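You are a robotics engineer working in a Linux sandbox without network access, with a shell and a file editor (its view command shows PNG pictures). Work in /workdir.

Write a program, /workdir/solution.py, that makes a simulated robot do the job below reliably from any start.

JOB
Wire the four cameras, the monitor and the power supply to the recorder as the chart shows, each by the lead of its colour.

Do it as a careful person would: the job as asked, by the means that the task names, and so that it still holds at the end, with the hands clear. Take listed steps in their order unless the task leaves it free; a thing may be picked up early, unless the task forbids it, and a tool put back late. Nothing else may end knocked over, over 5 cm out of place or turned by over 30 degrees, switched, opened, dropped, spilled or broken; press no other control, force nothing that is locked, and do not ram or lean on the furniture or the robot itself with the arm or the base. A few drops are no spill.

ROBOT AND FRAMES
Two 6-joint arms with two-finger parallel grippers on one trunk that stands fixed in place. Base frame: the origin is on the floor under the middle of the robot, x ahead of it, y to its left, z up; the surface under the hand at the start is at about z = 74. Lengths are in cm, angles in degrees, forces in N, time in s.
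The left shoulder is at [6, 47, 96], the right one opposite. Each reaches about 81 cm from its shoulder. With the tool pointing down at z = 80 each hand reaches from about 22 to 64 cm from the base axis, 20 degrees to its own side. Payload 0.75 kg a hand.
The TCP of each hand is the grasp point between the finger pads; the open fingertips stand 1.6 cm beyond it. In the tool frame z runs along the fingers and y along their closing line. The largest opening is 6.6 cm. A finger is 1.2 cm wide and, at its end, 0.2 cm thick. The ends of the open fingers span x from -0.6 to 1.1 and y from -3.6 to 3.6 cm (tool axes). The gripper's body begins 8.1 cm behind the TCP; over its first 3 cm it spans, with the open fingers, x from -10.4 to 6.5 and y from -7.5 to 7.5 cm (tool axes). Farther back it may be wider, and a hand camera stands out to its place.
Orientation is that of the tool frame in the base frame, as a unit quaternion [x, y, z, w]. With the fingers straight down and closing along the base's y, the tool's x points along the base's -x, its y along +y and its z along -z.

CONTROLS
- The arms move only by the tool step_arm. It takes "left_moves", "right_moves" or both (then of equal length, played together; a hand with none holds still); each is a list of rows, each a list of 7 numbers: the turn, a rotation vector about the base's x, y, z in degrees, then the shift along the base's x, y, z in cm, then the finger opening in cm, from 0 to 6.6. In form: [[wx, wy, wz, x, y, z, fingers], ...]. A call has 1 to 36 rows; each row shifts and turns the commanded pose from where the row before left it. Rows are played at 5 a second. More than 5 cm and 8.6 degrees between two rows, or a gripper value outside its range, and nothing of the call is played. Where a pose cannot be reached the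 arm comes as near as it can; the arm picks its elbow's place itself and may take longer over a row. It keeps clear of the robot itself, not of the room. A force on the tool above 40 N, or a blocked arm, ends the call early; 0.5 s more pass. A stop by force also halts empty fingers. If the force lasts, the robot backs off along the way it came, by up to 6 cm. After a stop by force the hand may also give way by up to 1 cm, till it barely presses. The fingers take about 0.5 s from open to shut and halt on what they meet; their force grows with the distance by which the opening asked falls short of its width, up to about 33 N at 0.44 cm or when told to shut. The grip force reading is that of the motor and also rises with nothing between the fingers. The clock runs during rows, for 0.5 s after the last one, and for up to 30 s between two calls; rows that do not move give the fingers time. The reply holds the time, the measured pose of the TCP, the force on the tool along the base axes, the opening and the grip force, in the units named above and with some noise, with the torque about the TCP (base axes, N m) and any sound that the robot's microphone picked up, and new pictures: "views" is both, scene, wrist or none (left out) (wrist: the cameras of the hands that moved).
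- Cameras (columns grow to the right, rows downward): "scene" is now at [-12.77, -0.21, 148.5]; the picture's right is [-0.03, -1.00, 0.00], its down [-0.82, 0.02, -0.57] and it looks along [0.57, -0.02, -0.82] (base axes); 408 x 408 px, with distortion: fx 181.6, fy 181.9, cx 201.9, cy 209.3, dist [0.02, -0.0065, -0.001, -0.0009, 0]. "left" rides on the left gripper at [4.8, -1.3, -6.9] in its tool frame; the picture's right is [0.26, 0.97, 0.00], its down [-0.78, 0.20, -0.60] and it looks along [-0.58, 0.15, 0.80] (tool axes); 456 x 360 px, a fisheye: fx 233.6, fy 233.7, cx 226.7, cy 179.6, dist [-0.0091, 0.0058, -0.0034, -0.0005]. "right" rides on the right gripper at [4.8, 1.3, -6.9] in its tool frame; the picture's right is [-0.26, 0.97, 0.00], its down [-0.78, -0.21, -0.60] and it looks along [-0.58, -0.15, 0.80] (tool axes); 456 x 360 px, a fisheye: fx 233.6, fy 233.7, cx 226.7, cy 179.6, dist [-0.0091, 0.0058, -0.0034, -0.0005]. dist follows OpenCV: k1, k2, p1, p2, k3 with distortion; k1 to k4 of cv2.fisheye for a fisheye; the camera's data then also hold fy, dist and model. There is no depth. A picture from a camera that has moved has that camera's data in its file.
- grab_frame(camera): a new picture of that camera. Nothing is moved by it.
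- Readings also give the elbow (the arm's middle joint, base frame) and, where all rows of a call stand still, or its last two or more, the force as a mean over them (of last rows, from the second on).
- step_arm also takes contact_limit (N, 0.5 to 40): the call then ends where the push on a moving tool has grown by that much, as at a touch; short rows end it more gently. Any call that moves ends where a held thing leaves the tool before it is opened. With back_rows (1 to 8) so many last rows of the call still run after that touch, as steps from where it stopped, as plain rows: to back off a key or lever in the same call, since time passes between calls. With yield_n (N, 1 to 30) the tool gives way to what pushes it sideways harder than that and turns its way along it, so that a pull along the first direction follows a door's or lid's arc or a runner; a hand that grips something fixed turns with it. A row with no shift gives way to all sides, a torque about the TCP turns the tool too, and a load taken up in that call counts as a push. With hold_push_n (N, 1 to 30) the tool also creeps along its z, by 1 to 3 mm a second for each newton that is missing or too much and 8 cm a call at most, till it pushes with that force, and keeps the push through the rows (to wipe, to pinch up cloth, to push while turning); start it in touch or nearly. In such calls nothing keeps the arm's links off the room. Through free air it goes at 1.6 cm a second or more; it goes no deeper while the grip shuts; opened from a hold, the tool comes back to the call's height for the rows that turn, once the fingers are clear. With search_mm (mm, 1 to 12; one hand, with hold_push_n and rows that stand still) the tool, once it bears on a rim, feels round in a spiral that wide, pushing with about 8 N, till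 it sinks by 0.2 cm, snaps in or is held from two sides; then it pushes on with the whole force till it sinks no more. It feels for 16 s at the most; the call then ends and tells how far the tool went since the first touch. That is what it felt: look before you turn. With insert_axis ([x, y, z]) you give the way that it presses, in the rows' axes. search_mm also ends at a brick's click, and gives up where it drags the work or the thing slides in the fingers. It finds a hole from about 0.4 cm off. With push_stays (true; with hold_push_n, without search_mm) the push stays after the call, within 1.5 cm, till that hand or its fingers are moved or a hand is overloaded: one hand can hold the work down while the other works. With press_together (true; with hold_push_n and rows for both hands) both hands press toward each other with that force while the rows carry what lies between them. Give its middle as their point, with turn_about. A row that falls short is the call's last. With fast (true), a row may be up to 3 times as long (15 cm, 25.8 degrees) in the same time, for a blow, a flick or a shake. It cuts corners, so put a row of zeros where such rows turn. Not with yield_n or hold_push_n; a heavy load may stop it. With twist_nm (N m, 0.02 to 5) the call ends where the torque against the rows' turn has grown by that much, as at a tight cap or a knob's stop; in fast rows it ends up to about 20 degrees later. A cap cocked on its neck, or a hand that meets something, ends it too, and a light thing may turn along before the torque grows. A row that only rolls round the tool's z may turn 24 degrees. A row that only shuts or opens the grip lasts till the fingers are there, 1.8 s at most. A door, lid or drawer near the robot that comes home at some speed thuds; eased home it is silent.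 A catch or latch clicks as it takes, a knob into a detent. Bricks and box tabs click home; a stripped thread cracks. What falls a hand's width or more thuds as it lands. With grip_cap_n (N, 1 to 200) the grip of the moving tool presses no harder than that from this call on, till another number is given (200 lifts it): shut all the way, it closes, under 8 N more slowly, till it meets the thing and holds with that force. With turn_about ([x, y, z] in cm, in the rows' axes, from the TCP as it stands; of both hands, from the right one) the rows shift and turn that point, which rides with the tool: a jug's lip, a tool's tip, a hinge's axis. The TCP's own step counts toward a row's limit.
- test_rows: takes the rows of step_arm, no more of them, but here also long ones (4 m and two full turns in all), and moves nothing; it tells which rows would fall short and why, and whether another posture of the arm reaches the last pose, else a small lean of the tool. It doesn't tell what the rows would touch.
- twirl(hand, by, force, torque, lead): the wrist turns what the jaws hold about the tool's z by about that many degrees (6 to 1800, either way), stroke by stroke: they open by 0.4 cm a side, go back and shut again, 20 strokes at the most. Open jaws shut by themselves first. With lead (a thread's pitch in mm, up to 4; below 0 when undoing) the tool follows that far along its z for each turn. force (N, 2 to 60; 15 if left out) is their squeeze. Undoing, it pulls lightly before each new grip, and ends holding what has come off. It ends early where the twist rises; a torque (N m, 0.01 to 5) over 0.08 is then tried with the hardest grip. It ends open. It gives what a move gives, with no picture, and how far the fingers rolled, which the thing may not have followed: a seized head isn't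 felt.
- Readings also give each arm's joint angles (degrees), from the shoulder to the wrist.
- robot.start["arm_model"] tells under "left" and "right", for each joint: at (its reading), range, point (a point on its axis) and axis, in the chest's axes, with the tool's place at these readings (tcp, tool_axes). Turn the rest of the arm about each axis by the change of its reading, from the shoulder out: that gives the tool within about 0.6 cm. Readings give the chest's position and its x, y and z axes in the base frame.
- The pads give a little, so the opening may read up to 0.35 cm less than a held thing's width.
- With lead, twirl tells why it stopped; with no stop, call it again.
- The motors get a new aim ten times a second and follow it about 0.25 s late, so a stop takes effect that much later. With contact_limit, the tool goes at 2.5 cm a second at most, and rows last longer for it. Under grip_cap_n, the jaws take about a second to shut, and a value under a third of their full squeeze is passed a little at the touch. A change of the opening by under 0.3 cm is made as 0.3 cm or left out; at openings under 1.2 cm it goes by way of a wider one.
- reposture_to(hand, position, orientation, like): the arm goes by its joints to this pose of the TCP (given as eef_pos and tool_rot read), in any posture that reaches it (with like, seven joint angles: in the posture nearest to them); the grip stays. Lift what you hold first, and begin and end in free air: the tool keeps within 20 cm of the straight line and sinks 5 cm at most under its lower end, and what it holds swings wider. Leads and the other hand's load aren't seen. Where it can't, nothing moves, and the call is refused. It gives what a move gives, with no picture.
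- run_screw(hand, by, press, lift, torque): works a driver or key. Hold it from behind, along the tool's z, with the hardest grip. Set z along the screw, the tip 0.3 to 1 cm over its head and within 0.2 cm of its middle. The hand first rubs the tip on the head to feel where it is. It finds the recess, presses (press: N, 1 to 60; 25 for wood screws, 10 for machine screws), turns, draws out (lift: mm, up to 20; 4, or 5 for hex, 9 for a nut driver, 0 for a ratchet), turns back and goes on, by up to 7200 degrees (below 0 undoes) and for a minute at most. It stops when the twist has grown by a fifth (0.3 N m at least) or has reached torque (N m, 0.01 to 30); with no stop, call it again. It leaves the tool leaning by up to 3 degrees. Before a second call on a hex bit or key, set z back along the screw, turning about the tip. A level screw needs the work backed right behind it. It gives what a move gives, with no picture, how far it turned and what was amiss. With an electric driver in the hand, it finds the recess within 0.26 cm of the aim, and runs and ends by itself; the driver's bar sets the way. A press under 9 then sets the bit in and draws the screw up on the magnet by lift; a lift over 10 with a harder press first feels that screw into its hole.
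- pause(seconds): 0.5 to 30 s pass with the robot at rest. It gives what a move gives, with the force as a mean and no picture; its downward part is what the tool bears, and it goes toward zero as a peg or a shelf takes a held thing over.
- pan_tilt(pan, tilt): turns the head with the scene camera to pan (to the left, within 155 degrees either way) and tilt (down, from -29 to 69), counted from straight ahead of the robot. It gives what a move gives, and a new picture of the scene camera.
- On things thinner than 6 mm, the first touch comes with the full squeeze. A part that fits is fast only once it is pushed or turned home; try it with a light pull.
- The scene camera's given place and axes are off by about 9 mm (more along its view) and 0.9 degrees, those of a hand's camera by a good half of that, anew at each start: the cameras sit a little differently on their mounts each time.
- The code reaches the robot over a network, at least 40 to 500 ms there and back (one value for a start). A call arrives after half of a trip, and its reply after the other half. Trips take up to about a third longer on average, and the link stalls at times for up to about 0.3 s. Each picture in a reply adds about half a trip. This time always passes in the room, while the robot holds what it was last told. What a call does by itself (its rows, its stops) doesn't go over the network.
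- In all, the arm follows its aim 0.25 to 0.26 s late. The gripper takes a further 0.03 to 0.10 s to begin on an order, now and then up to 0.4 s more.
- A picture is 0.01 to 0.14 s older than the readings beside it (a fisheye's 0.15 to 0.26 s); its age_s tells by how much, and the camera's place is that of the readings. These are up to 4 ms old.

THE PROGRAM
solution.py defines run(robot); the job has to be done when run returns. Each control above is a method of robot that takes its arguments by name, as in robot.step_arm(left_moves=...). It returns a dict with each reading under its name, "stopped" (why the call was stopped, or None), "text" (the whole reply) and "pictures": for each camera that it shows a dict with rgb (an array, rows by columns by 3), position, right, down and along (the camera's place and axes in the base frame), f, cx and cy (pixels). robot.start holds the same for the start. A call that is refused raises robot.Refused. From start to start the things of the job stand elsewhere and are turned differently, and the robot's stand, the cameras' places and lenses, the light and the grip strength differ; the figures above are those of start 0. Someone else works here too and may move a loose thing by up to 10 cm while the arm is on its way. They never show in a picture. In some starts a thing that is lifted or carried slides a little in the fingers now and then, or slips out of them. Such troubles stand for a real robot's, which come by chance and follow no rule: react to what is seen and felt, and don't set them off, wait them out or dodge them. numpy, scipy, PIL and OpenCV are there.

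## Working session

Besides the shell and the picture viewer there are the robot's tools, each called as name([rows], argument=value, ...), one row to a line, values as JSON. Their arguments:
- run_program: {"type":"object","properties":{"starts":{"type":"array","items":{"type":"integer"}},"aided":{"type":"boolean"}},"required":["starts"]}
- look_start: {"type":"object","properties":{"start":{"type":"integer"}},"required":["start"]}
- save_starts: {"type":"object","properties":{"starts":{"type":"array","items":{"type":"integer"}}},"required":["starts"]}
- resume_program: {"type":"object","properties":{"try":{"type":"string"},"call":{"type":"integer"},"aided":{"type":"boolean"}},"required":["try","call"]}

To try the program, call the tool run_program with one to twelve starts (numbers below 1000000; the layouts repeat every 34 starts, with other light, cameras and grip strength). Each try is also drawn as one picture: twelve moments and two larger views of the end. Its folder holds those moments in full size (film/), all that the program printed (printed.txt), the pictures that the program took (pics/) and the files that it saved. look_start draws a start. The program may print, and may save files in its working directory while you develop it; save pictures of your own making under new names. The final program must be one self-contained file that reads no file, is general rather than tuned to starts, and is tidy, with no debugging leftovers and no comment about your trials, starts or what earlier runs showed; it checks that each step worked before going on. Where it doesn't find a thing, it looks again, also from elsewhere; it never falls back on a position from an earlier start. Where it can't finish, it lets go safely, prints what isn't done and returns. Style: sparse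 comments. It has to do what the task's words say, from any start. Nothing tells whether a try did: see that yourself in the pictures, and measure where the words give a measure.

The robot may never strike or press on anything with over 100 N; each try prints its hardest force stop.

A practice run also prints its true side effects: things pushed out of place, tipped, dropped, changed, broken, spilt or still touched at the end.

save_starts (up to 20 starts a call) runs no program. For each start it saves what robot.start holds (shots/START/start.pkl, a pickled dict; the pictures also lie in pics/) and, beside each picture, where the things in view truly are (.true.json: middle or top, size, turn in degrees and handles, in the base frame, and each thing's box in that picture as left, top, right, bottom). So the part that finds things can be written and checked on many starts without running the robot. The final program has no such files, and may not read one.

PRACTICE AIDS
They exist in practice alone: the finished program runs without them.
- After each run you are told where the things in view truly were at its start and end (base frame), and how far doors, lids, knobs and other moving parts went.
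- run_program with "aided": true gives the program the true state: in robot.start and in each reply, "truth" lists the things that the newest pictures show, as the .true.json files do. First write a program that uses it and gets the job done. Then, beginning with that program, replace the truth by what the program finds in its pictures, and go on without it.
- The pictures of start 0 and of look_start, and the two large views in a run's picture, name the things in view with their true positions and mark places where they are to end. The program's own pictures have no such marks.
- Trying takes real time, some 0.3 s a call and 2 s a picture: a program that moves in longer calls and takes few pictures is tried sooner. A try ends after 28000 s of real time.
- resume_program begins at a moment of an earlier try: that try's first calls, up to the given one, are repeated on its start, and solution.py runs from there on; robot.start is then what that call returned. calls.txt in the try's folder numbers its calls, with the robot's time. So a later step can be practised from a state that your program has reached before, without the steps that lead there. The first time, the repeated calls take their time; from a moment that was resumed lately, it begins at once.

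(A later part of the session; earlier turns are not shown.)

run_program(starts=[112,113,114,115,116,117,118,119,120,121,122,140], aided=false)

```text
start 112: the program ran to its end; ended at 2315 s after 1266 calls; force stops 7, the hardest at 46 N; side effects: kit lead white a on the floor; kit lead white b on the floor; picture: runs/051_start112/film.png
truly, at the start (base frame, cm): green network lead middle [25.2, 3.2, 74.3]; green network plug middle [25.9, 25.4, 74.6], turned -2.0 degrees; green network plug middle [24.5, -19.0, 74.6], turned 178.0 degrees; white video lead middle [30.5, 4.3, 74.4]; white video plug middle [30.1, 26.3, 74.6], turned 0.0 degrees; white video plug middle [31.9, -17.8, 74.7], turned -175.0 degrees; red network lead middle [41.7, -10.4, 74.3]; red network plug middle [41.6, 11.9, 74.6], turned 0.0 degrees; red network plug middle [41.6, -32.6, 74.6], turned -180.0 degrees; blue network lead middle [32.3, -6.0, 74.3]; blue network plug middle [35.4, 16.1, 74.6], turned -8.0 degrees; blue network plug middle [29.2, -28.0, 74.6], turned 172.0 degrees; black power lead middle [48.3, -5.7, 74.3]; black power plug middle [47.8, 16.4, 74.6], turned 3.0 degrees; black power plug middle [48.2, -27.8, 74.6], turned -180.0 degrees; yellow network lead middle [46.6, 9.0, 74.4]
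truly, at the end (base frame, cm): green network lead middle [37.2, 10.4, 75.9]; green network plug middle [48.7, 15.0, 77.8], turned -91.0 degrees; green network plug middle [48.7, 4.0, 77.8], turned -92.0 degrees; white video lead middle [20.4, 17.6, 3.5]; white video plug middle [21.7, 22.4, 1.6], turned -152.0 degrees; red network lead middle [38.2, 11.3, 75.8]; red network plug middle [48.7, 22.5, 77.8], turned -90.0 degrees; red network plug middle [48.7, 0.3, 77.8], turned -91.0 degrees; blue network lead middle [39.1, -12.8, 75.9]; blue network plug middle [48.7, -3.2, 77.8], turned -92.0 degrees; black power lead middle [41.9, -17.5, 77.3]; black power plug middle [48.5, -10.9, 77.7], turned -90.0 degrees; black power plug middle [48.5, -33.9, 77.8], turned -93.0 degrees; yellow network lead middle [40.3, -11.0, 79.9]; yellow network plug middle [48.7, -7.0, 77.7], turned -88.0 degrees; yellow network plug middle [48.7, -18.1, 77.8], turned -88.0 degrees
the red plug sits badly in the fingers
there is no room for the hand
the grip on the blue plug is 0.28 cm wide
the blue lead is not where it seemed to be
the grip on the white lead is 1.08 cm wide
the white lead is not where it seemed to be
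the white lead is not where it seemed to be
the white lead is not where it seemed to be
the white lead is not where it seemed to be
the white lead is not where it seemed to be
the white lead is not in sight
the white lead is not in sight
the white lead is not where it seemed to be
the white lead is not where it seemed to be
the white lead is not where it seemed to be
the white lead is not where it seemed to be
the white lead is not where it seemed to be
no hand can take the white lead to a free place
no hand can take the white lead to a free place
the white lead is not where it seemed to be
the white lead is not in sight
the white lead is not in sight
the white lead is not where it seemed to be
no hand can take the white lead to a free place
no hand can take the white lead to a free place
no hand can take the white lead to a free place
no hand can take the white lead to a free place
the white lead is not where it seemed to be
the white lead is not where it seemed to be
the white lead is not where it seemed to be
the white lead is not in sight
the white lead is not in sight
not connected: monitor, VIDEO

start 113: the program ran to its end; ended at 1547 s after 745 calls; force stops 4, the hardest at 42 N; side effects: none; picture: runs/051_start113/film.png
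truly, at the start (base frame, cm): green network lead middle [26.6, -6.6, 74.3]; green network plug middle [27.6, 15.6, 74.6], turned -2.0 degrees; green network plug middle [25.6, -28.8, 74.6], turned 177.0 degrees; white video lead middle [30.0, 5.4, 74.3]; white video plug middle [30.0, 27.4, 74.6], turned 0.0 degrees; white video plug middle [30.2, -16.7, 74.6], turned -178.0 degrees; red network lead middle [35.3, -15.7, 74.3]; red network plug middle [34.3, 5.8, 74.6], turned 18.0 degrees; red network plug middle [29.0, -36.6, 74.6], turned 156.0 degrees; blue network lead middle [36.6, -3.7, 74.5]; blue network plug middle [32.6, 17.8, 74.6], turned -2.0 degrees; blue network plug middle [46.7, -23.1, 74.7], turned -142.0 degrees; black power lead middle [39.0, -16.5, 74.3]; black power plug middle [41.6, 5.4, 74.6], turned -7.0 degrees; black power plug middle [36.5, -38.5, 74.6], turned 173.0 degrees; yellow network lead middle [43.8, -1.1, 74.3]
truly, at the end (base frame, cm): green network lead middle [21.9, 0.2, 56.8]; green network plug middle [23.9, 2.1, 75.6], turned 87.0 degrees; white video lead middle [38.3, 14.7, 75.8]; white video plug middle [48.5, 25.9, 77.7], turned -89.0 degrees; white video plug middle [48.5, 2.9, 77.8], turned -92.0 degrees; red network lead middle [38.6, 5.8, 76.0]; red network plug middle [48.7, 17.5, 77.8], turned -90.0 degrees; red network plug middle [48.7, -4.8, 77.8], turned -88.0 degrees; blue network lead middle [38.0, -19.7, 76.1]; blue network plug middle [48.6, -8.4, 77.8], turned -89.0 degrees; blue network plug middle [48.7, -30.5, 77.8], turned -91.0 degrees; black power lead middle [38.1, -27.8, 76.3]; black power plug middle [48.6, -15.9, 77.8], turned -89.0 degrees; black power plug middle [48.5, -39.0,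 77.8], turned -91.0 degrees; yellow network lead middle [37.1, -16.4, 75.9]; yellow network plug middle [48.7, -11.8, 77.8], turned -92.0 degrees
the red plug is not where it seemed to be
the white plug slipped out
the white plug does not go into VIDEO
there is no room for the hand
there is no room for the hand
the green lead is not in sight
the green lead is not in sight
there is no room for the hand
there is no room for the hand
the green lead is not in sight
the green lead is not in sight
there is no room for the hand
there is no room for the hand
the green lead is not in sight
the green lead is not in sight
not connected: CAM B, CH 1

start 114: the program ran to its end; ended at 1427 s after 827 calls; force stops 31, the hardest at 48 N; side effects: none; picture: runs/051_start114/film.png
truly, at the start (base frame, cm): green network lead middle [28.6, 5.7, 74.3]; green network plug middle [28.2, 27.9, 74.6], turned 1.0 degrees; green network plug middle [28.7, -16.6, 74.6], turned 178.0 degrees; white video lead middle [31.6, 12.7, 74.4]; white video plug middle [34.8, 34.5, 74.6], turned -8.0 degrees; white video plug middle [27.7, -9.0, 74.7], turned 168.0 degrees; red network lead middle [33.7, 2.0, 74.3]; red network plug middle [34.1, 24.3, 74.6], turned -1.0 degrees; red network plug middle [33.5, -20.2, 74.6], turned 180.0 degrees; blue network lead middle [37.2, 4.0, 74.3]; blue network plug middle [37.8, 26.2, 74.6], turned -2.0 degrees; blue network plug middle [36.5, -18.2, 74.6], turned 178.0 degrees; black power lead middle [43.9, -8.0, 74.4]; black power plug middle [48.5, 13.5, 74.6], turned -12.0 degrees; black power plug middle [40.5, -29.7, 74.6], turned 174.0 degrees; yellow network lead middle [45.1, 12.8, 74.3]
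truly, at the end (base frame, cm): green network lead middle [37.6, 14.1, 76.0]; green network plug middle [48.7, 20.0, 77.8], turned -92.0 degrees; green network plug middle [48.7, 8.8, 77.8], turned -89.0 degrees; white video lead middle [38.2, 23.8, 76.1]; white video plug middle [48.5, 35.9, 77.7], turned -88.0 degrees; white video plug middle [48.4, 13.0, 77.7], turned -93.0 degrees; red network lead middle [38.0, 16.7, 76.0]; red network plug middle [48.7, 27.4, 77.8], turned -89.0 degrees; red network plug middle [48.7, 5.3, 77.8], turned -90.0 degrees; blue network lead middle [38.5, -9.7, 75.7]; blue network plug middle [48.7, 1.7, 77.8], turned -91.0 degrees; blue network plug middle [48.7, -20.5, 77.8], turned -90.0 degrees; black power lead middle [38.3, -16.2, 76.4]; black power plug middle [48.5, -5.8, 77.8], turned -92.0 degrees; black power plug middle [48.5, -29.0, 77.7], turned -92.0 degrees; yellow network lead middle [37.5, -10.1, 76.3]
the blue plug sits badly in the fingers
the red plug sits badly in the fingers
the red plug sits badly in the fingers
the red plug sits badly in the fingers
the red plug sits badly in the fingers
the red plug sits badly in the fingers
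the grip on the red lead is 1.22 cm wide
the red plug sits badly in the fingers
the green plug sits badly in the fingers
the red plug sits badly in the fingers
the red plug sits badly in the fingers
all twelve plugs are home

start 115: the program ran to its end; ended at 704 s after 396 calls; force stops 2, the hardest at 63 N; side effects: none; picture: runs/051_start115/film.png
truly, at the start (base frame, cm): green network lead middle [22.5, 6.5, 74.3]; green network plug middle [21.4, 28.8, 74.6], turned 3.0 degrees; green network plug middle [23.9, -15.7, 74.6], turned -176.0 degrees; white video lead middle [26.6, 17.3, 74.4]; white video plug middle [27.4, 39.3, 74.6], turned -5.0 degrees; white video plug middle [29.5, -4.4, 74.7], turned -163.0 degrees; red network lead middle [27.3, 6.4, 74.3]; red network plug middle [27.4, 28.7, 74.6], turned 0.0 degrees; red network plug middle [27.1, -15.8, 74.6], turned 180.0 degrees; blue network lead middle [31.7, 5.7, 74.3]; blue network plug middle [32.1, 27.9, 74.6], turned -1.0 degrees; blue network plug middle [31.4, -16.6, 74.6], turned 179.0 degrees; black power lead middle [33.7, -3.8, 74.3]; black power plug middle [33.9, 18.3, 74.6], turned -1.0 degrees; black power plug middle [33.5, -25.8, 74.6], turned 179.0 degrees; yellow network lead middle [36.1, 16.0, 74.3]
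truly, at the end (base frame, cm): green network lead middle [32.2, 20.3, 76.0]; green network plug middle [43.8, 25.0, 77.8], turned -90.0 degrees; green network plug middle [43.7, 13.9, 77.8], turned -91.0 degrees; white video lead middle [33.8, 30.9, 76.1]; white video plug middle [43.5, 41.0, 77.7], turned -92.0 degrees; white video plug middle [43.5, 18.0, 77.7], turned -94.0 degrees; red network lead middle [33.3, 21.2, 75.9]; red network plug middle [43.8, 32.5, 77.8], turned -90.0 degrees; red network plug middle [43.7, 10.3, 77.8], turned -91.0 degrees; blue network lead middle [33.0, -4.4, 75.8]; blue network plug middle [43.7, 6.7, 77.8], turned -90.0 degrees; blue network plug middle [43.7, -15.5, 77.8], turned -90.0 degrees; black power lead middle [33.1, -12.9, 76.1]; black power plug middle [43.5, -1.0, 77.8], turned -87.0 degrees; black power plug middle [43.5, -24.0, 77.8], turned -90.0 degrees; yellow network lead middle [33.1, -2.1, 76.3]
the red plug sits badly in the fingers
the grip on the red plug is 1.56 cm wide
all twelve plugs are home

start 116: the program ran to its end; ended at 787 s after 426 calls; force stops 5, the hardest at 44 N; side effects: none; picture: runs/051_start116/film.png
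truly, at the start (base frame, cm): green network lead middle [25.1, -4.7, 74.3]; green network plug middle [24.4, 17.5, 74.6], turned 2.0 degrees; green network plug middle [25.9, -26.9, 74.6], turned -178.0 degrees; white video lead middle [30.1, -0.5, 74.3]; white video plug middle [30.1, 21.5, 74.6], turned 0.0 degrees; white video plug middle [30.1, -22.6, 74.6], turned 180.0 degrees; red network lead middle [38.8, 5.3, 74.4]; red network plug middle [36.8, 27.5, 74.6], turned 5.0 degrees; red network plug middle [41.8, -16.6, 74.6], turned -169.0 degrees; blue network lead middle [34.3, -9.0, 74.3]; blue network plug middle [35.6, 13.2, 74.8], turned -2.0 degrees; blue network plug middle [32.5, -31.1, 74.6], turned 176.0 degrees; black power lead middle [35.9, -18.0, 74.5]; black power plug middle [42.5, 2.8, 74.7], turned -28.0 degrees; black power plug middle [33.0, -39.8, 74.6], turned 173.0 degrees; yellow network lead middle [40.9, -1.1, 74.3]
truly, at the end (base frame, cm): green network lead middle [37.2, 5.2, 76.0]; green network plug middle [48.7, 10.0, 77.8], turned -91.0 degrees; green network plug middle [48.7, -1.1, 77.8], turned -90.0 degrees; white video lead middle [38.3, 14.6, 75.9]; white video plug middle [48.5, 25.9, 77.7], turned -89.0 degrees; white video plug middle [48.5, 2.9, 77.8], turned -90.0 degrees; red network lead middle [38.3, 5.9, 75.7]; red network plug middle [48.7, 17.5, 77.8], turned -89.0 degrees; red network plug middle [48.6, -4.8, 77.8], turned -88.0 degrees; blue network lead middle [38.1, -19.8, 76.1]; blue network plug middle [48.7, -8.3, 77.8], turned -90.0 degrees; blue network plug middle [48.7, -30.5, 77.8], turned -90.0 degrees; black power lead middle [38.1, -28.0, 75.8]; black power plug middle [48.5, -39.1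, 77.8], turned -89.0 degrees; yellow network lead middle [40.2, -12.3, 76.3]; speed dome box middle [38.3, 57.3, 72.0], turned -93.0 degrees
the black plug is not where it seemed to be
the black plug is not where it seemed to be
all twelve plugs are home

start 117: the program ran to its end; ended at 989 s after 552 calls; force stops 3, the hardest at 42 N; side effects: none; picture: runs/051_start117/film.png
truly, at the start (base frame, cm): green network lead middle [25.8, -7.8, 74.3]; green network plug middle [26.4, 14.5, 74.6], turned -1.0 degrees; green network plug middle [25.2, -30.0, 74.6], turned 179.0 degrees; white video lead middle [30.1, 4.5, 74.3]; white video plug middle [30.1, 26.5, 74.6], turned 0.0 degrees; white video plug middle [30.1, -17.6, 74.6], turned 180.0 degrees; red network lead middle [43.9, -14.0, 74.3]; red network plug middle [46.3, 8.2, 74.6], turned -5.0 degrees; red network plug middle [40.7, -36.0, 74.6], turned 172.0 degrees; blue network lead middle [48.2, -3.4, 74.3]; blue network plug middle [48.1, 18.8, 74.6], turned 6.0 degrees; blue network plug middle [47.6, -25.6, 74.6], turned 179.0 degrees; black power lead middle [40.8, -7.0, 74.3]; black power plug middle [41.2, 15.1, 74.6], turned -2.0 degrees; black power plug middle [40.5, -29.0, 74.6], turned 179.0 degrees; yellow network lead middle [43.5, 4.2, 74.3]
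truly, at the end (base frame, cm): green network lead middle [37.2, 10.5, 76.0]; green network plug middle [48.7, 15.1, 77.8], turned -92.0 degrees; green network plug middle [48.7, 3.9, 77.8], turned -91.0 degrees; white video lead middle [38.3, 19.5, 75.9]; white video plug middle [48.5, 30.9, 77.7], turned -88.0 degrees; white video plug middle [48.5, 7.9, 77.8], turned -91.0 degrees; red network lead middle [38.2, 11.4, 75.8]; red network plug middle [48.7, 22.5, 77.8], turned -91.0 degrees; red network plug middle [48.7, 0.3, 77.8], turned -92.0 degrees; blue network lead middle [40.4, -15.5, 76.3]; blue network plug middle [48.7, -3.3, 77.8], turned -91.0 degrees; blue network plug middle [48.7, -25.6, 77.8], turned -88.0 degrees; black power lead middle [38.5, -23.7, 76.4]; black power plug middle [48.5, -11.0, 77.8], turned -87.0 degrees; black power plug middle [48.5, -34.0, 77.8], turned -89.0 degrees; yellow network lead middle [38.5, -16.4, 76.0]
the black plug sits badly in the fingers
all twelve plugs are home

start 118: the program ran to its end; ended at 711 s after 397 calls; force stops 3, the hardest at 40 N; side effects: none; picture: runs/051_start118/film.png
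truly, at the start (base frame, cm): green network lead middle [26.6, -11.0, 74.3]; green network plug middle [24.4, 11.1, 74.6], turned 10.0 degrees; green network plug middle [27.4, -33.3, 74.6], turned -179.0 degrees; white video lead middle [28.6, 5.4, 74.3]; white video plug middle [27.1, 27.4, 74.6], turned 8.0 degrees; white video plug middle [29.1, -16.6, 74.6], turned -177.0 degrees; red network lead middle [32.4, -6.9, 74.3]; red network plug middle [32.7, 15.3, 74.6], turned -1.0 degrees; red network plug middle [31.9, -29.2, 74.6], turned 179.0 degrees; blue network lead middle [37.3, -6.3, 74.3]; blue network plug middle [37.1, 16.0, 74.6], turned 1.0 degrees; blue network plug middle [37.6, -28.5, 74.6], turned -179.0 degrees; black power lead middle [47.2, -17.1, 74.3]; black power plug middle [45.7, 4.9, 74.6], turned 4.0 degrees; black power plug middle [48.8, -39.1, 74.6], turned -176.0 degrees; yellow network lead middle [43.1, 1.1, 74.3]
truly, at the end (base frame, cm): green network lead middle [37.2, 5.1, 76.0]; green network plug middle [48.7, 10.0, 77.8], turned -91.0 degrees; white video lead middle [38.3, 14.7, 75.9]; white video plug middle [48.5, 25.9, 77.7], turned -89.0 degrees; white video plug middle [48.5, 3.0, 77.8], turned -92.0 degrees; red network lead middle [38.3, 6.2, 75.8]; red network plug middle [48.7, 17.5, 77.8], turned -90.0 degrees; blue network lead middle [38.2, -19.8, 75.9]; blue network plug middle [48.7, -30.5, 77.8], turned -90.0 degrees; black power lead middle [38.1, -27.7, 76.2]; black power plug middle [48.5, -39.0, 77.8], turned -90.0 degrees; yellow network lead middle [37.1, -17.1, 75.9]; speed dome box middle [38.3, 57.3, 72.0], turned -93.0 degrees
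there is no room for the hand
all twelve plugs are home

start 119: the program ran to its end; ended at 1082 s after 527 calls; force stops 1, the hardest at 40 N; side effects: none; picture: runs/051_start119/film.png
truly, at the start (base frame, cm): green network lead middle [25.1, 12.8, 74.3]; green network plug middle [25.9, 35.0, 74.6], turned -2.0 degrees; green network plug middle [24.4, -9.5, 74.6], turned 178.0 degrees; white video lead middle [30.1, 9.5, 74.3]; white video plug middle [30.1, 31.6, 74.6], turned 0.0 degrees; white video plug middle [30.1, -12.6, 74.6], turned 180.0 degrees; red network lead middle [33.3, -6.1, 74.3]; red network plug middle [32.8, 16.1, 74.6], turned 1.0 degrees; red network plug middle [33.9, -28.3, 74.6], turned -176.0 degrees; blue network lead middle [41.1, 1.5, 74.4]; blue network plug middle [47.9, 22.6, 74.6], turned -19.0 degrees; blue network plug middle [38.3, -20.2, 74.6], turned -179.0 degrees; black power lead middle [40.4, -5.6, 74.3]; black power plug middle [40.5, 16.5, 74.6], turned -3.0 degrees; black power plug middle [39.1, -27.6, 74.6], turned 169.0 degrees; yellow network lead middle [44.3, -7.8, 74.4]
truly, at the end (base frame, cm): green network lead middle [37.2, 15.4, 75.9]; green network plug middle [48.7, 20.0, 77.8], turned -91.0 degrees; white video lead middle [38.2, 24.4, 75.9]; white video plug middle [48.5, 35.9, 77.7], turned -87.0 degrees; white video plug middle [48.5, 12.9, 77.8], turned -91.0 degrees; red network lead middle [38.2, 16.5, 75.7]; red network plug middle [48.7, 27.5, 77.8], turned -89.0 degrees; blue network lead middle [38.1, -9.5, 76.1]; black power lead middle [38.2, -16.5, 76.2]; black power plug middle [48.5, -28.9, 77.7], turned -91.0 degrees; yellow network lead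 middle [38.1, -11.3, 75.9]; speed dome box middle [38.3, 67.3, 72.0], turned -93.0 degrees
there is no room for the hand
there is no room for the hand
the grip on the yellow lead is 0.00 cm wide
there is no room for the hand
there is no room for the hand
there is no room for the hand
there is no room for the hand
all twelve plugs are home

start 120: the program ran to its end; ended at 746 s after 424 calls; force stops 4, the hardest at 45 N; side effects: none; picture: runs/051_start120/film.png
truly, at the start (base frame, cm): green network lead middle [21.4, 1.5, 74.3]; green network plug middle [22.5, 23.7, 74.6], turned -3.0 degrees; green network plug middle [20.3, -20.7, 74.6], turned 177.0 degrees; white video lead middle [25.3, 12.7, 74.3]; white video plug middle [25.2, 34.7, 74.6], turned 0.0 degrees; white video plug middle [25.3, -9.4, 74.6], turned -180.0 degrees; red network lead middle [30.3, 11.7, 74.3]; red network plug middle [31.2, 33.9, 74.6], turned -2.0 degrees; red network plug middle [29.3, -10.5, 74.6], turned 178.0 degrees; blue network lead middle [36.1, -8.2, 74.3]; blue network plug middle [33.0, 13.8, 74.6], turned 8.0 degrees; blue network plug middle [39.3, -30.2, 74.6], turned -172.0 degrees; black power lead middle [42.2, -5.6, 74.3]; black power plug middle [40.9, 16.5, 74.6], turned 4.0 degrees; black power plug middle [43.7, -27.6, 74.6], turned -176.0 degrees; yellow network lead middle [39.1, 9.5, 74.3]
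truly, at the end (base frame, cm): green network lead middle [32.2, 15.4, 76.0]; green network plug middle [43.7, 20.1, 77.8], turned -92.0 degrees; green network plug middle [43.7, 8.9, 77.8], turned -91.0 degrees; white video lead middle [33.3, 24.8, 75.8]; white video plug middle [43.5, 36.0, 77.8], turned -90.0 degrees; white video plug middle [43.5, 13.0, 77.8], turned -92.0 degrees; red network lead middle [33.6, 15.0, 75.8]; red network plug middle [43.7, 27.5, 77.8], turned -90.0 degrees; red network plug middle [43.7, 5.3, 77.8], turned -89.0 degrees; blue network lead middle [34.5, -6.2, 76.8]; blue network plug middle [43.7, 1.8, 77.8], turned -92.0 degrees; blue network plug middle [43.7, -20.4, 77.8], turned -92.0 degrees; black power lead middle [33.1, -17.6, 76.0]; black power plug middle [43.5, -5.9, 77.8], turned -89.0 degrees; black power plug middle [43.5, -29.0, 77.7], turned -91.0 degrees; yellow network lead middle [34.2, -2.8, 76.3]
there is no room for the hand
there is no room for the hand
the black plug sits badly in the fingers
all twelve plugs are home

start 121: the program ran to its end; ended at 854 s after 441 calls; force stops 3, the hardest at 40 N; side effects: none; picture: runs/051_start121/film.png
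truly, at the start (base frame, cm): green network lead middle [20.8, 3.7, 74.3]; green network plug middle [19.9, 25.9, 74.6], turned 2.0 degrees; green network plug middle [21.8, -18.6, 74.6], turned -178.0 degrees; white video lead middle [25.3, 13.3, 74.5]; white video plug middle [27.1, 35.2, 74.6], turned -5.0 degrees; white video plug middle [24.0, -8.7, 74.6], turned 179.0 degrees; red network lead middle [26.3, -0.3, 74.4]; red network plug middle [26.9, 21.8, 74.7], turned -8.0 degrees; red network plug middle [25.1, -22.4, 74.6], turned 173.0 degrees; blue network lead middle [31.7, 8.3, 74.3]; blue network plug middle [31.8, 30.6, 74.6], turned 0.0 degrees; blue network plug middle [31.6, -13.9, 74.6], turned 180.0 degrees; black power lead middle [36.4, -6.9, 74.3]; black power plug middle [35.1, 15.1, 74.6], turned 4.0 degrees; black power plug middle [37.8, -29.0, 74.6], turned -176.0 degrees; yellow network lead middle [40.7, -3.0, 74.3]
truly, at the end (base frame, cm): green network lead middle [32.2, 15.2, 76.0]; green network plug middle [43.7, 20.0, 77.8], turned -90.0 degrees; green network plug middle [43.7, 8.9, 77.8], turned -90.0 degrees; white video lead middle [33.4, 24.2, 75.7]; white video plug middle [43.5, 36.0, 77.8], turned -90.0 degrees; white video plug middle [43.5, 12.9, 77.8], turned -91.0 degrees; red network lead middle [33.3, 16.3, 75.9]; red network plug middle [43.7, 27.5, 77.8], turned -91.0 degrees; red network plug middle [43.7, 5.3, 77.8], turned -90.0 degrees; blue network lead middle [33.1, -9.5, 75.9]; blue network plug middle [43.7, 1.7, 77.8], turned -91.0 degrees; blue network plug middle [43.7, -20.5, 77.8], turned -90.0 degrees; black power lead middle [33.1, -16.9, 75.8]; black power plug middle [43.5, -5.9, 77.7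], turned -90.0 degrees; black power plug middle [43.5, -29.0, 77.7], turned -92.0 degrees; yellow network lead middle [33.3, -11.1, 75.9]
the blue plug slipped out
the grip on the red plug is 1.54 cm wide
the green plug slipped out
all twelve plugs are home

start 122: the program ran to its end; ended at 803 s after 430 calls; force stops 1, the hardest at 40 N; side effects: none; picture: runs/051_start122/film.png
truly, at the start (base frame, cm): green network lead middle [20.3, 5.9, 74.3]; green network plug middle [20.5, 28.2, 74.6], turned 0.0 degrees; green network plug middle [20.2, -16.3, 74.6], turned 180.0 degrees; white video lead middle [25.1, 4.5, 74.3]; white video plug middle [25.1, 26.6, 74.6], turned 0.0 degrees; white video plug middle [25.1, -17.6, 74.6], turned 180.0 degrees; red network lead middle [28.2, -2.6, 74.3]; red network plug middle [28.8, 19.7, 74.6], turned -2.0 degrees; red network plug middle [27.5, -24.8, 74.6], turned 178.0 degrees; blue network lead middle [33.0, -2.6, 74.3]; blue network plug middle [32.6, 19.7, 74.6], turned 1.0 degrees; blue network plug middle [33.5, -24.8, 74.6], turned -179.0 degrees; black power lead middle [39.5, -14.1, 74.3]; black power plug middle [41.7, 7.8, 74.6], turned -3.0 degrees; black power plug middle [37.9, -36.1, 74.6], turned 178.0 degrees; yellow network lead middle [40.4, -1.2, 74.4]
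truly, at the end (base frame, cm): green network lead middle [32.2, 10.5, 75.9]; green network plug middle [43.7, 15.1, 77.8], turned -92.0 degrees; green network plug middle [43.7, 4.0, 77.8], turned -91.0 degrees; white video lead middle [33.4, 19.6, 75.9]; white video plug middle [43.5, 31.0, 77.8], turned -90.0 degrees; white video plug middle [43.5, 7.9, 77.8], turned -90.0 degrees; red network lead middle [33.5, 10.4, 75.8]; red network plug middle [43.7, 22.5, 77.8], turned -89.0 degrees; red network plug middle [43.7, 0.3, 77.8], turned -89.0 degrees; blue network lead middle [34.8, -11.1, 76.1]; blue network plug middle [43.7, -3.2, 77.8], turned -92.0 degrees; blue network plug middle [43.7, -25.4, 77.8], turned -92.0 degrees; black power lead middle [34.2, -19.6, 76.4]; black power plug middle [43.5, -10.8, 77.8], turned -93.0 degrees; black power plug middle [43.5, -33.9, 77.8], turned -93.0 degrees; yellow network lead middle [32.2, -14.1, 76.1]
all twelve plugs are home

start 140: the program ran to its end; ended at 2798 s after 1393 calls; force stops 4, the hardest at 40 N; side effects: kit lead green a on the floor; picture: runs/051_start140/film.png
truly, at the start (base frame, cm): green network lead middle [25.6, -9.2, 74.3]; green network plug middle [25.8, 13.1, 74.6], turned 0.0 degrees; green network plug middle [25.5, -31.4, 74.6], turned -179.0 degrees; white video lead middle [31.0, 2.6, 74.6]; white video plug middle [30.4, 24.5, 74.6], turned 7.0 degrees; white video plug middle [29.9, -19.3, 74.7], turned 180.0 degrees; red network lead middle [30.6, -4.5, 74.5]; red network plug middle [33.4, 17.5, 74.8], turned 86.0 degrees; red network plug middle [26.6, -26.4, 74.7], turned 78.0 degrees; blue network lead middle [36.0, -15.9, 74.3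]; blue network plug middle [35.5, 6.3, 74.6], turned 1.0 degrees; blue network plug middle [36.6, -38.2, 74.6], turned -179.0 degrees; black power lead middle [45.6, -13.6, 74.3]; black power plug middle [45.2, 8.4, 74.6], turned 1.0 degrees; black power plug middle [46.1, -35.7, 74.6], turned -179.0 degrees; yellow network lead middle [40.1, 0.2, 74.3]
truly, at the end (base frame, cm): green network lead middle [18.2, 12.8, 4.3]; green network plug middle [10.5, 14.1, 5.6], turned 44.0 degrees; white video lead middle [38.3, 14.5, 75.7]; white video plug middle [48.5, 26.0, 77.8], turned -90.0 degrees; white video plug middle [48.5, 2.9, 77.8], turned -92.0 degrees; red network lead middle [38.2, 0.3, 75.7]; red network plug middle [40.2, 18.2, 74.7], turned -3.0 degrees; red network plug middle [48.7, -4.6, 77.8], turned 88.0 degrees; blue network lead middle [38.2, -20.0, 75.8]; blue network plug middle [48.7, -8.4, 77.7], turned -88.0 degrees; blue network plug middle [48.7, -30.5, 77.8], turned -90.0 degrees; black power lead middle [38.2, -27.7, 75.9]; black power plug middle [48.6, -15.9, 77.8], turned -89.0 degrees; black power plug middle [48.5, -39.0, 77.7], turned -91.0 degrees; yellow network lead middle [39.8, -11.7, 76.7]; yellow network plug middle [48.7, -11.8, 77.8], turned -92.0 degrees
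the grip on the red plug is 1.08 cm wide
the grip on the red plug is 1.09 cm wide
the grip on the red plug is 1.08 cm wide
the grip on the red plug is 1.09 cm wide
the red plug does not go into CH 2
the red plug is not where it seemed to be
the grip on the red plug is 1.08 cm wide
the grip on the red plug is 1.08 cm wide
no hand can take the green lead to a free place
no hand can take the green lead to a free place
there is no room for the hand
the grip on the green plug is 1.08 cm wide
the grip on the green lead is 0.00 cm wide
there is no room for the hand
there is no room for the hand
the grip on the green plug is 1.11 cm wide
the green lead is not in sight
the green lead is not in sight
the grip on the red plug is 1.08 cm wide
the grip on the red plug is 1.08 cm wide
the grip on the red plug is 1.09 cm wide
the grip on the red plug is 1.08 cm wide
the red plug sits badly in the fingers
the green lead is not in sight
the green lead is not in sight
the green lead is not in sight
the green lead is not in sight
the grip on the red plug is 1.09 cm wide
the grip on the red plug is 1.08 cm wide
the grip on the red plug is 1.08 cm wide
the grip on the red plug is 1.09 cm wide
the green lead is not in sight
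the green lead is not in sight
the green lead is not in sight
the green lead is not in sight
not connected: CAM A, CAM B, CH 1
```

```bash
cd /workdir && cp solution.py /tmp/final_051.py && rm -rf /tmp/src_051 && cp -r src /tmp/src_051 && ls runs/051_start112 runs/051_start112/film && ls runs/051_start112/pics | wc -l
```

```text
runs/051_start112:
calls.txt
film
film.png
pics
printed.txt
solution.py

runs/051_start112/film:
00_0s.png
01_50s.png
02_125s.png
03_203s.png
04_323s.png
05_505s.png
06_783s.png
07_974s.png
08_1205s.png
09_1487s.png
10_2033s.png
11_2315s.png
904
```

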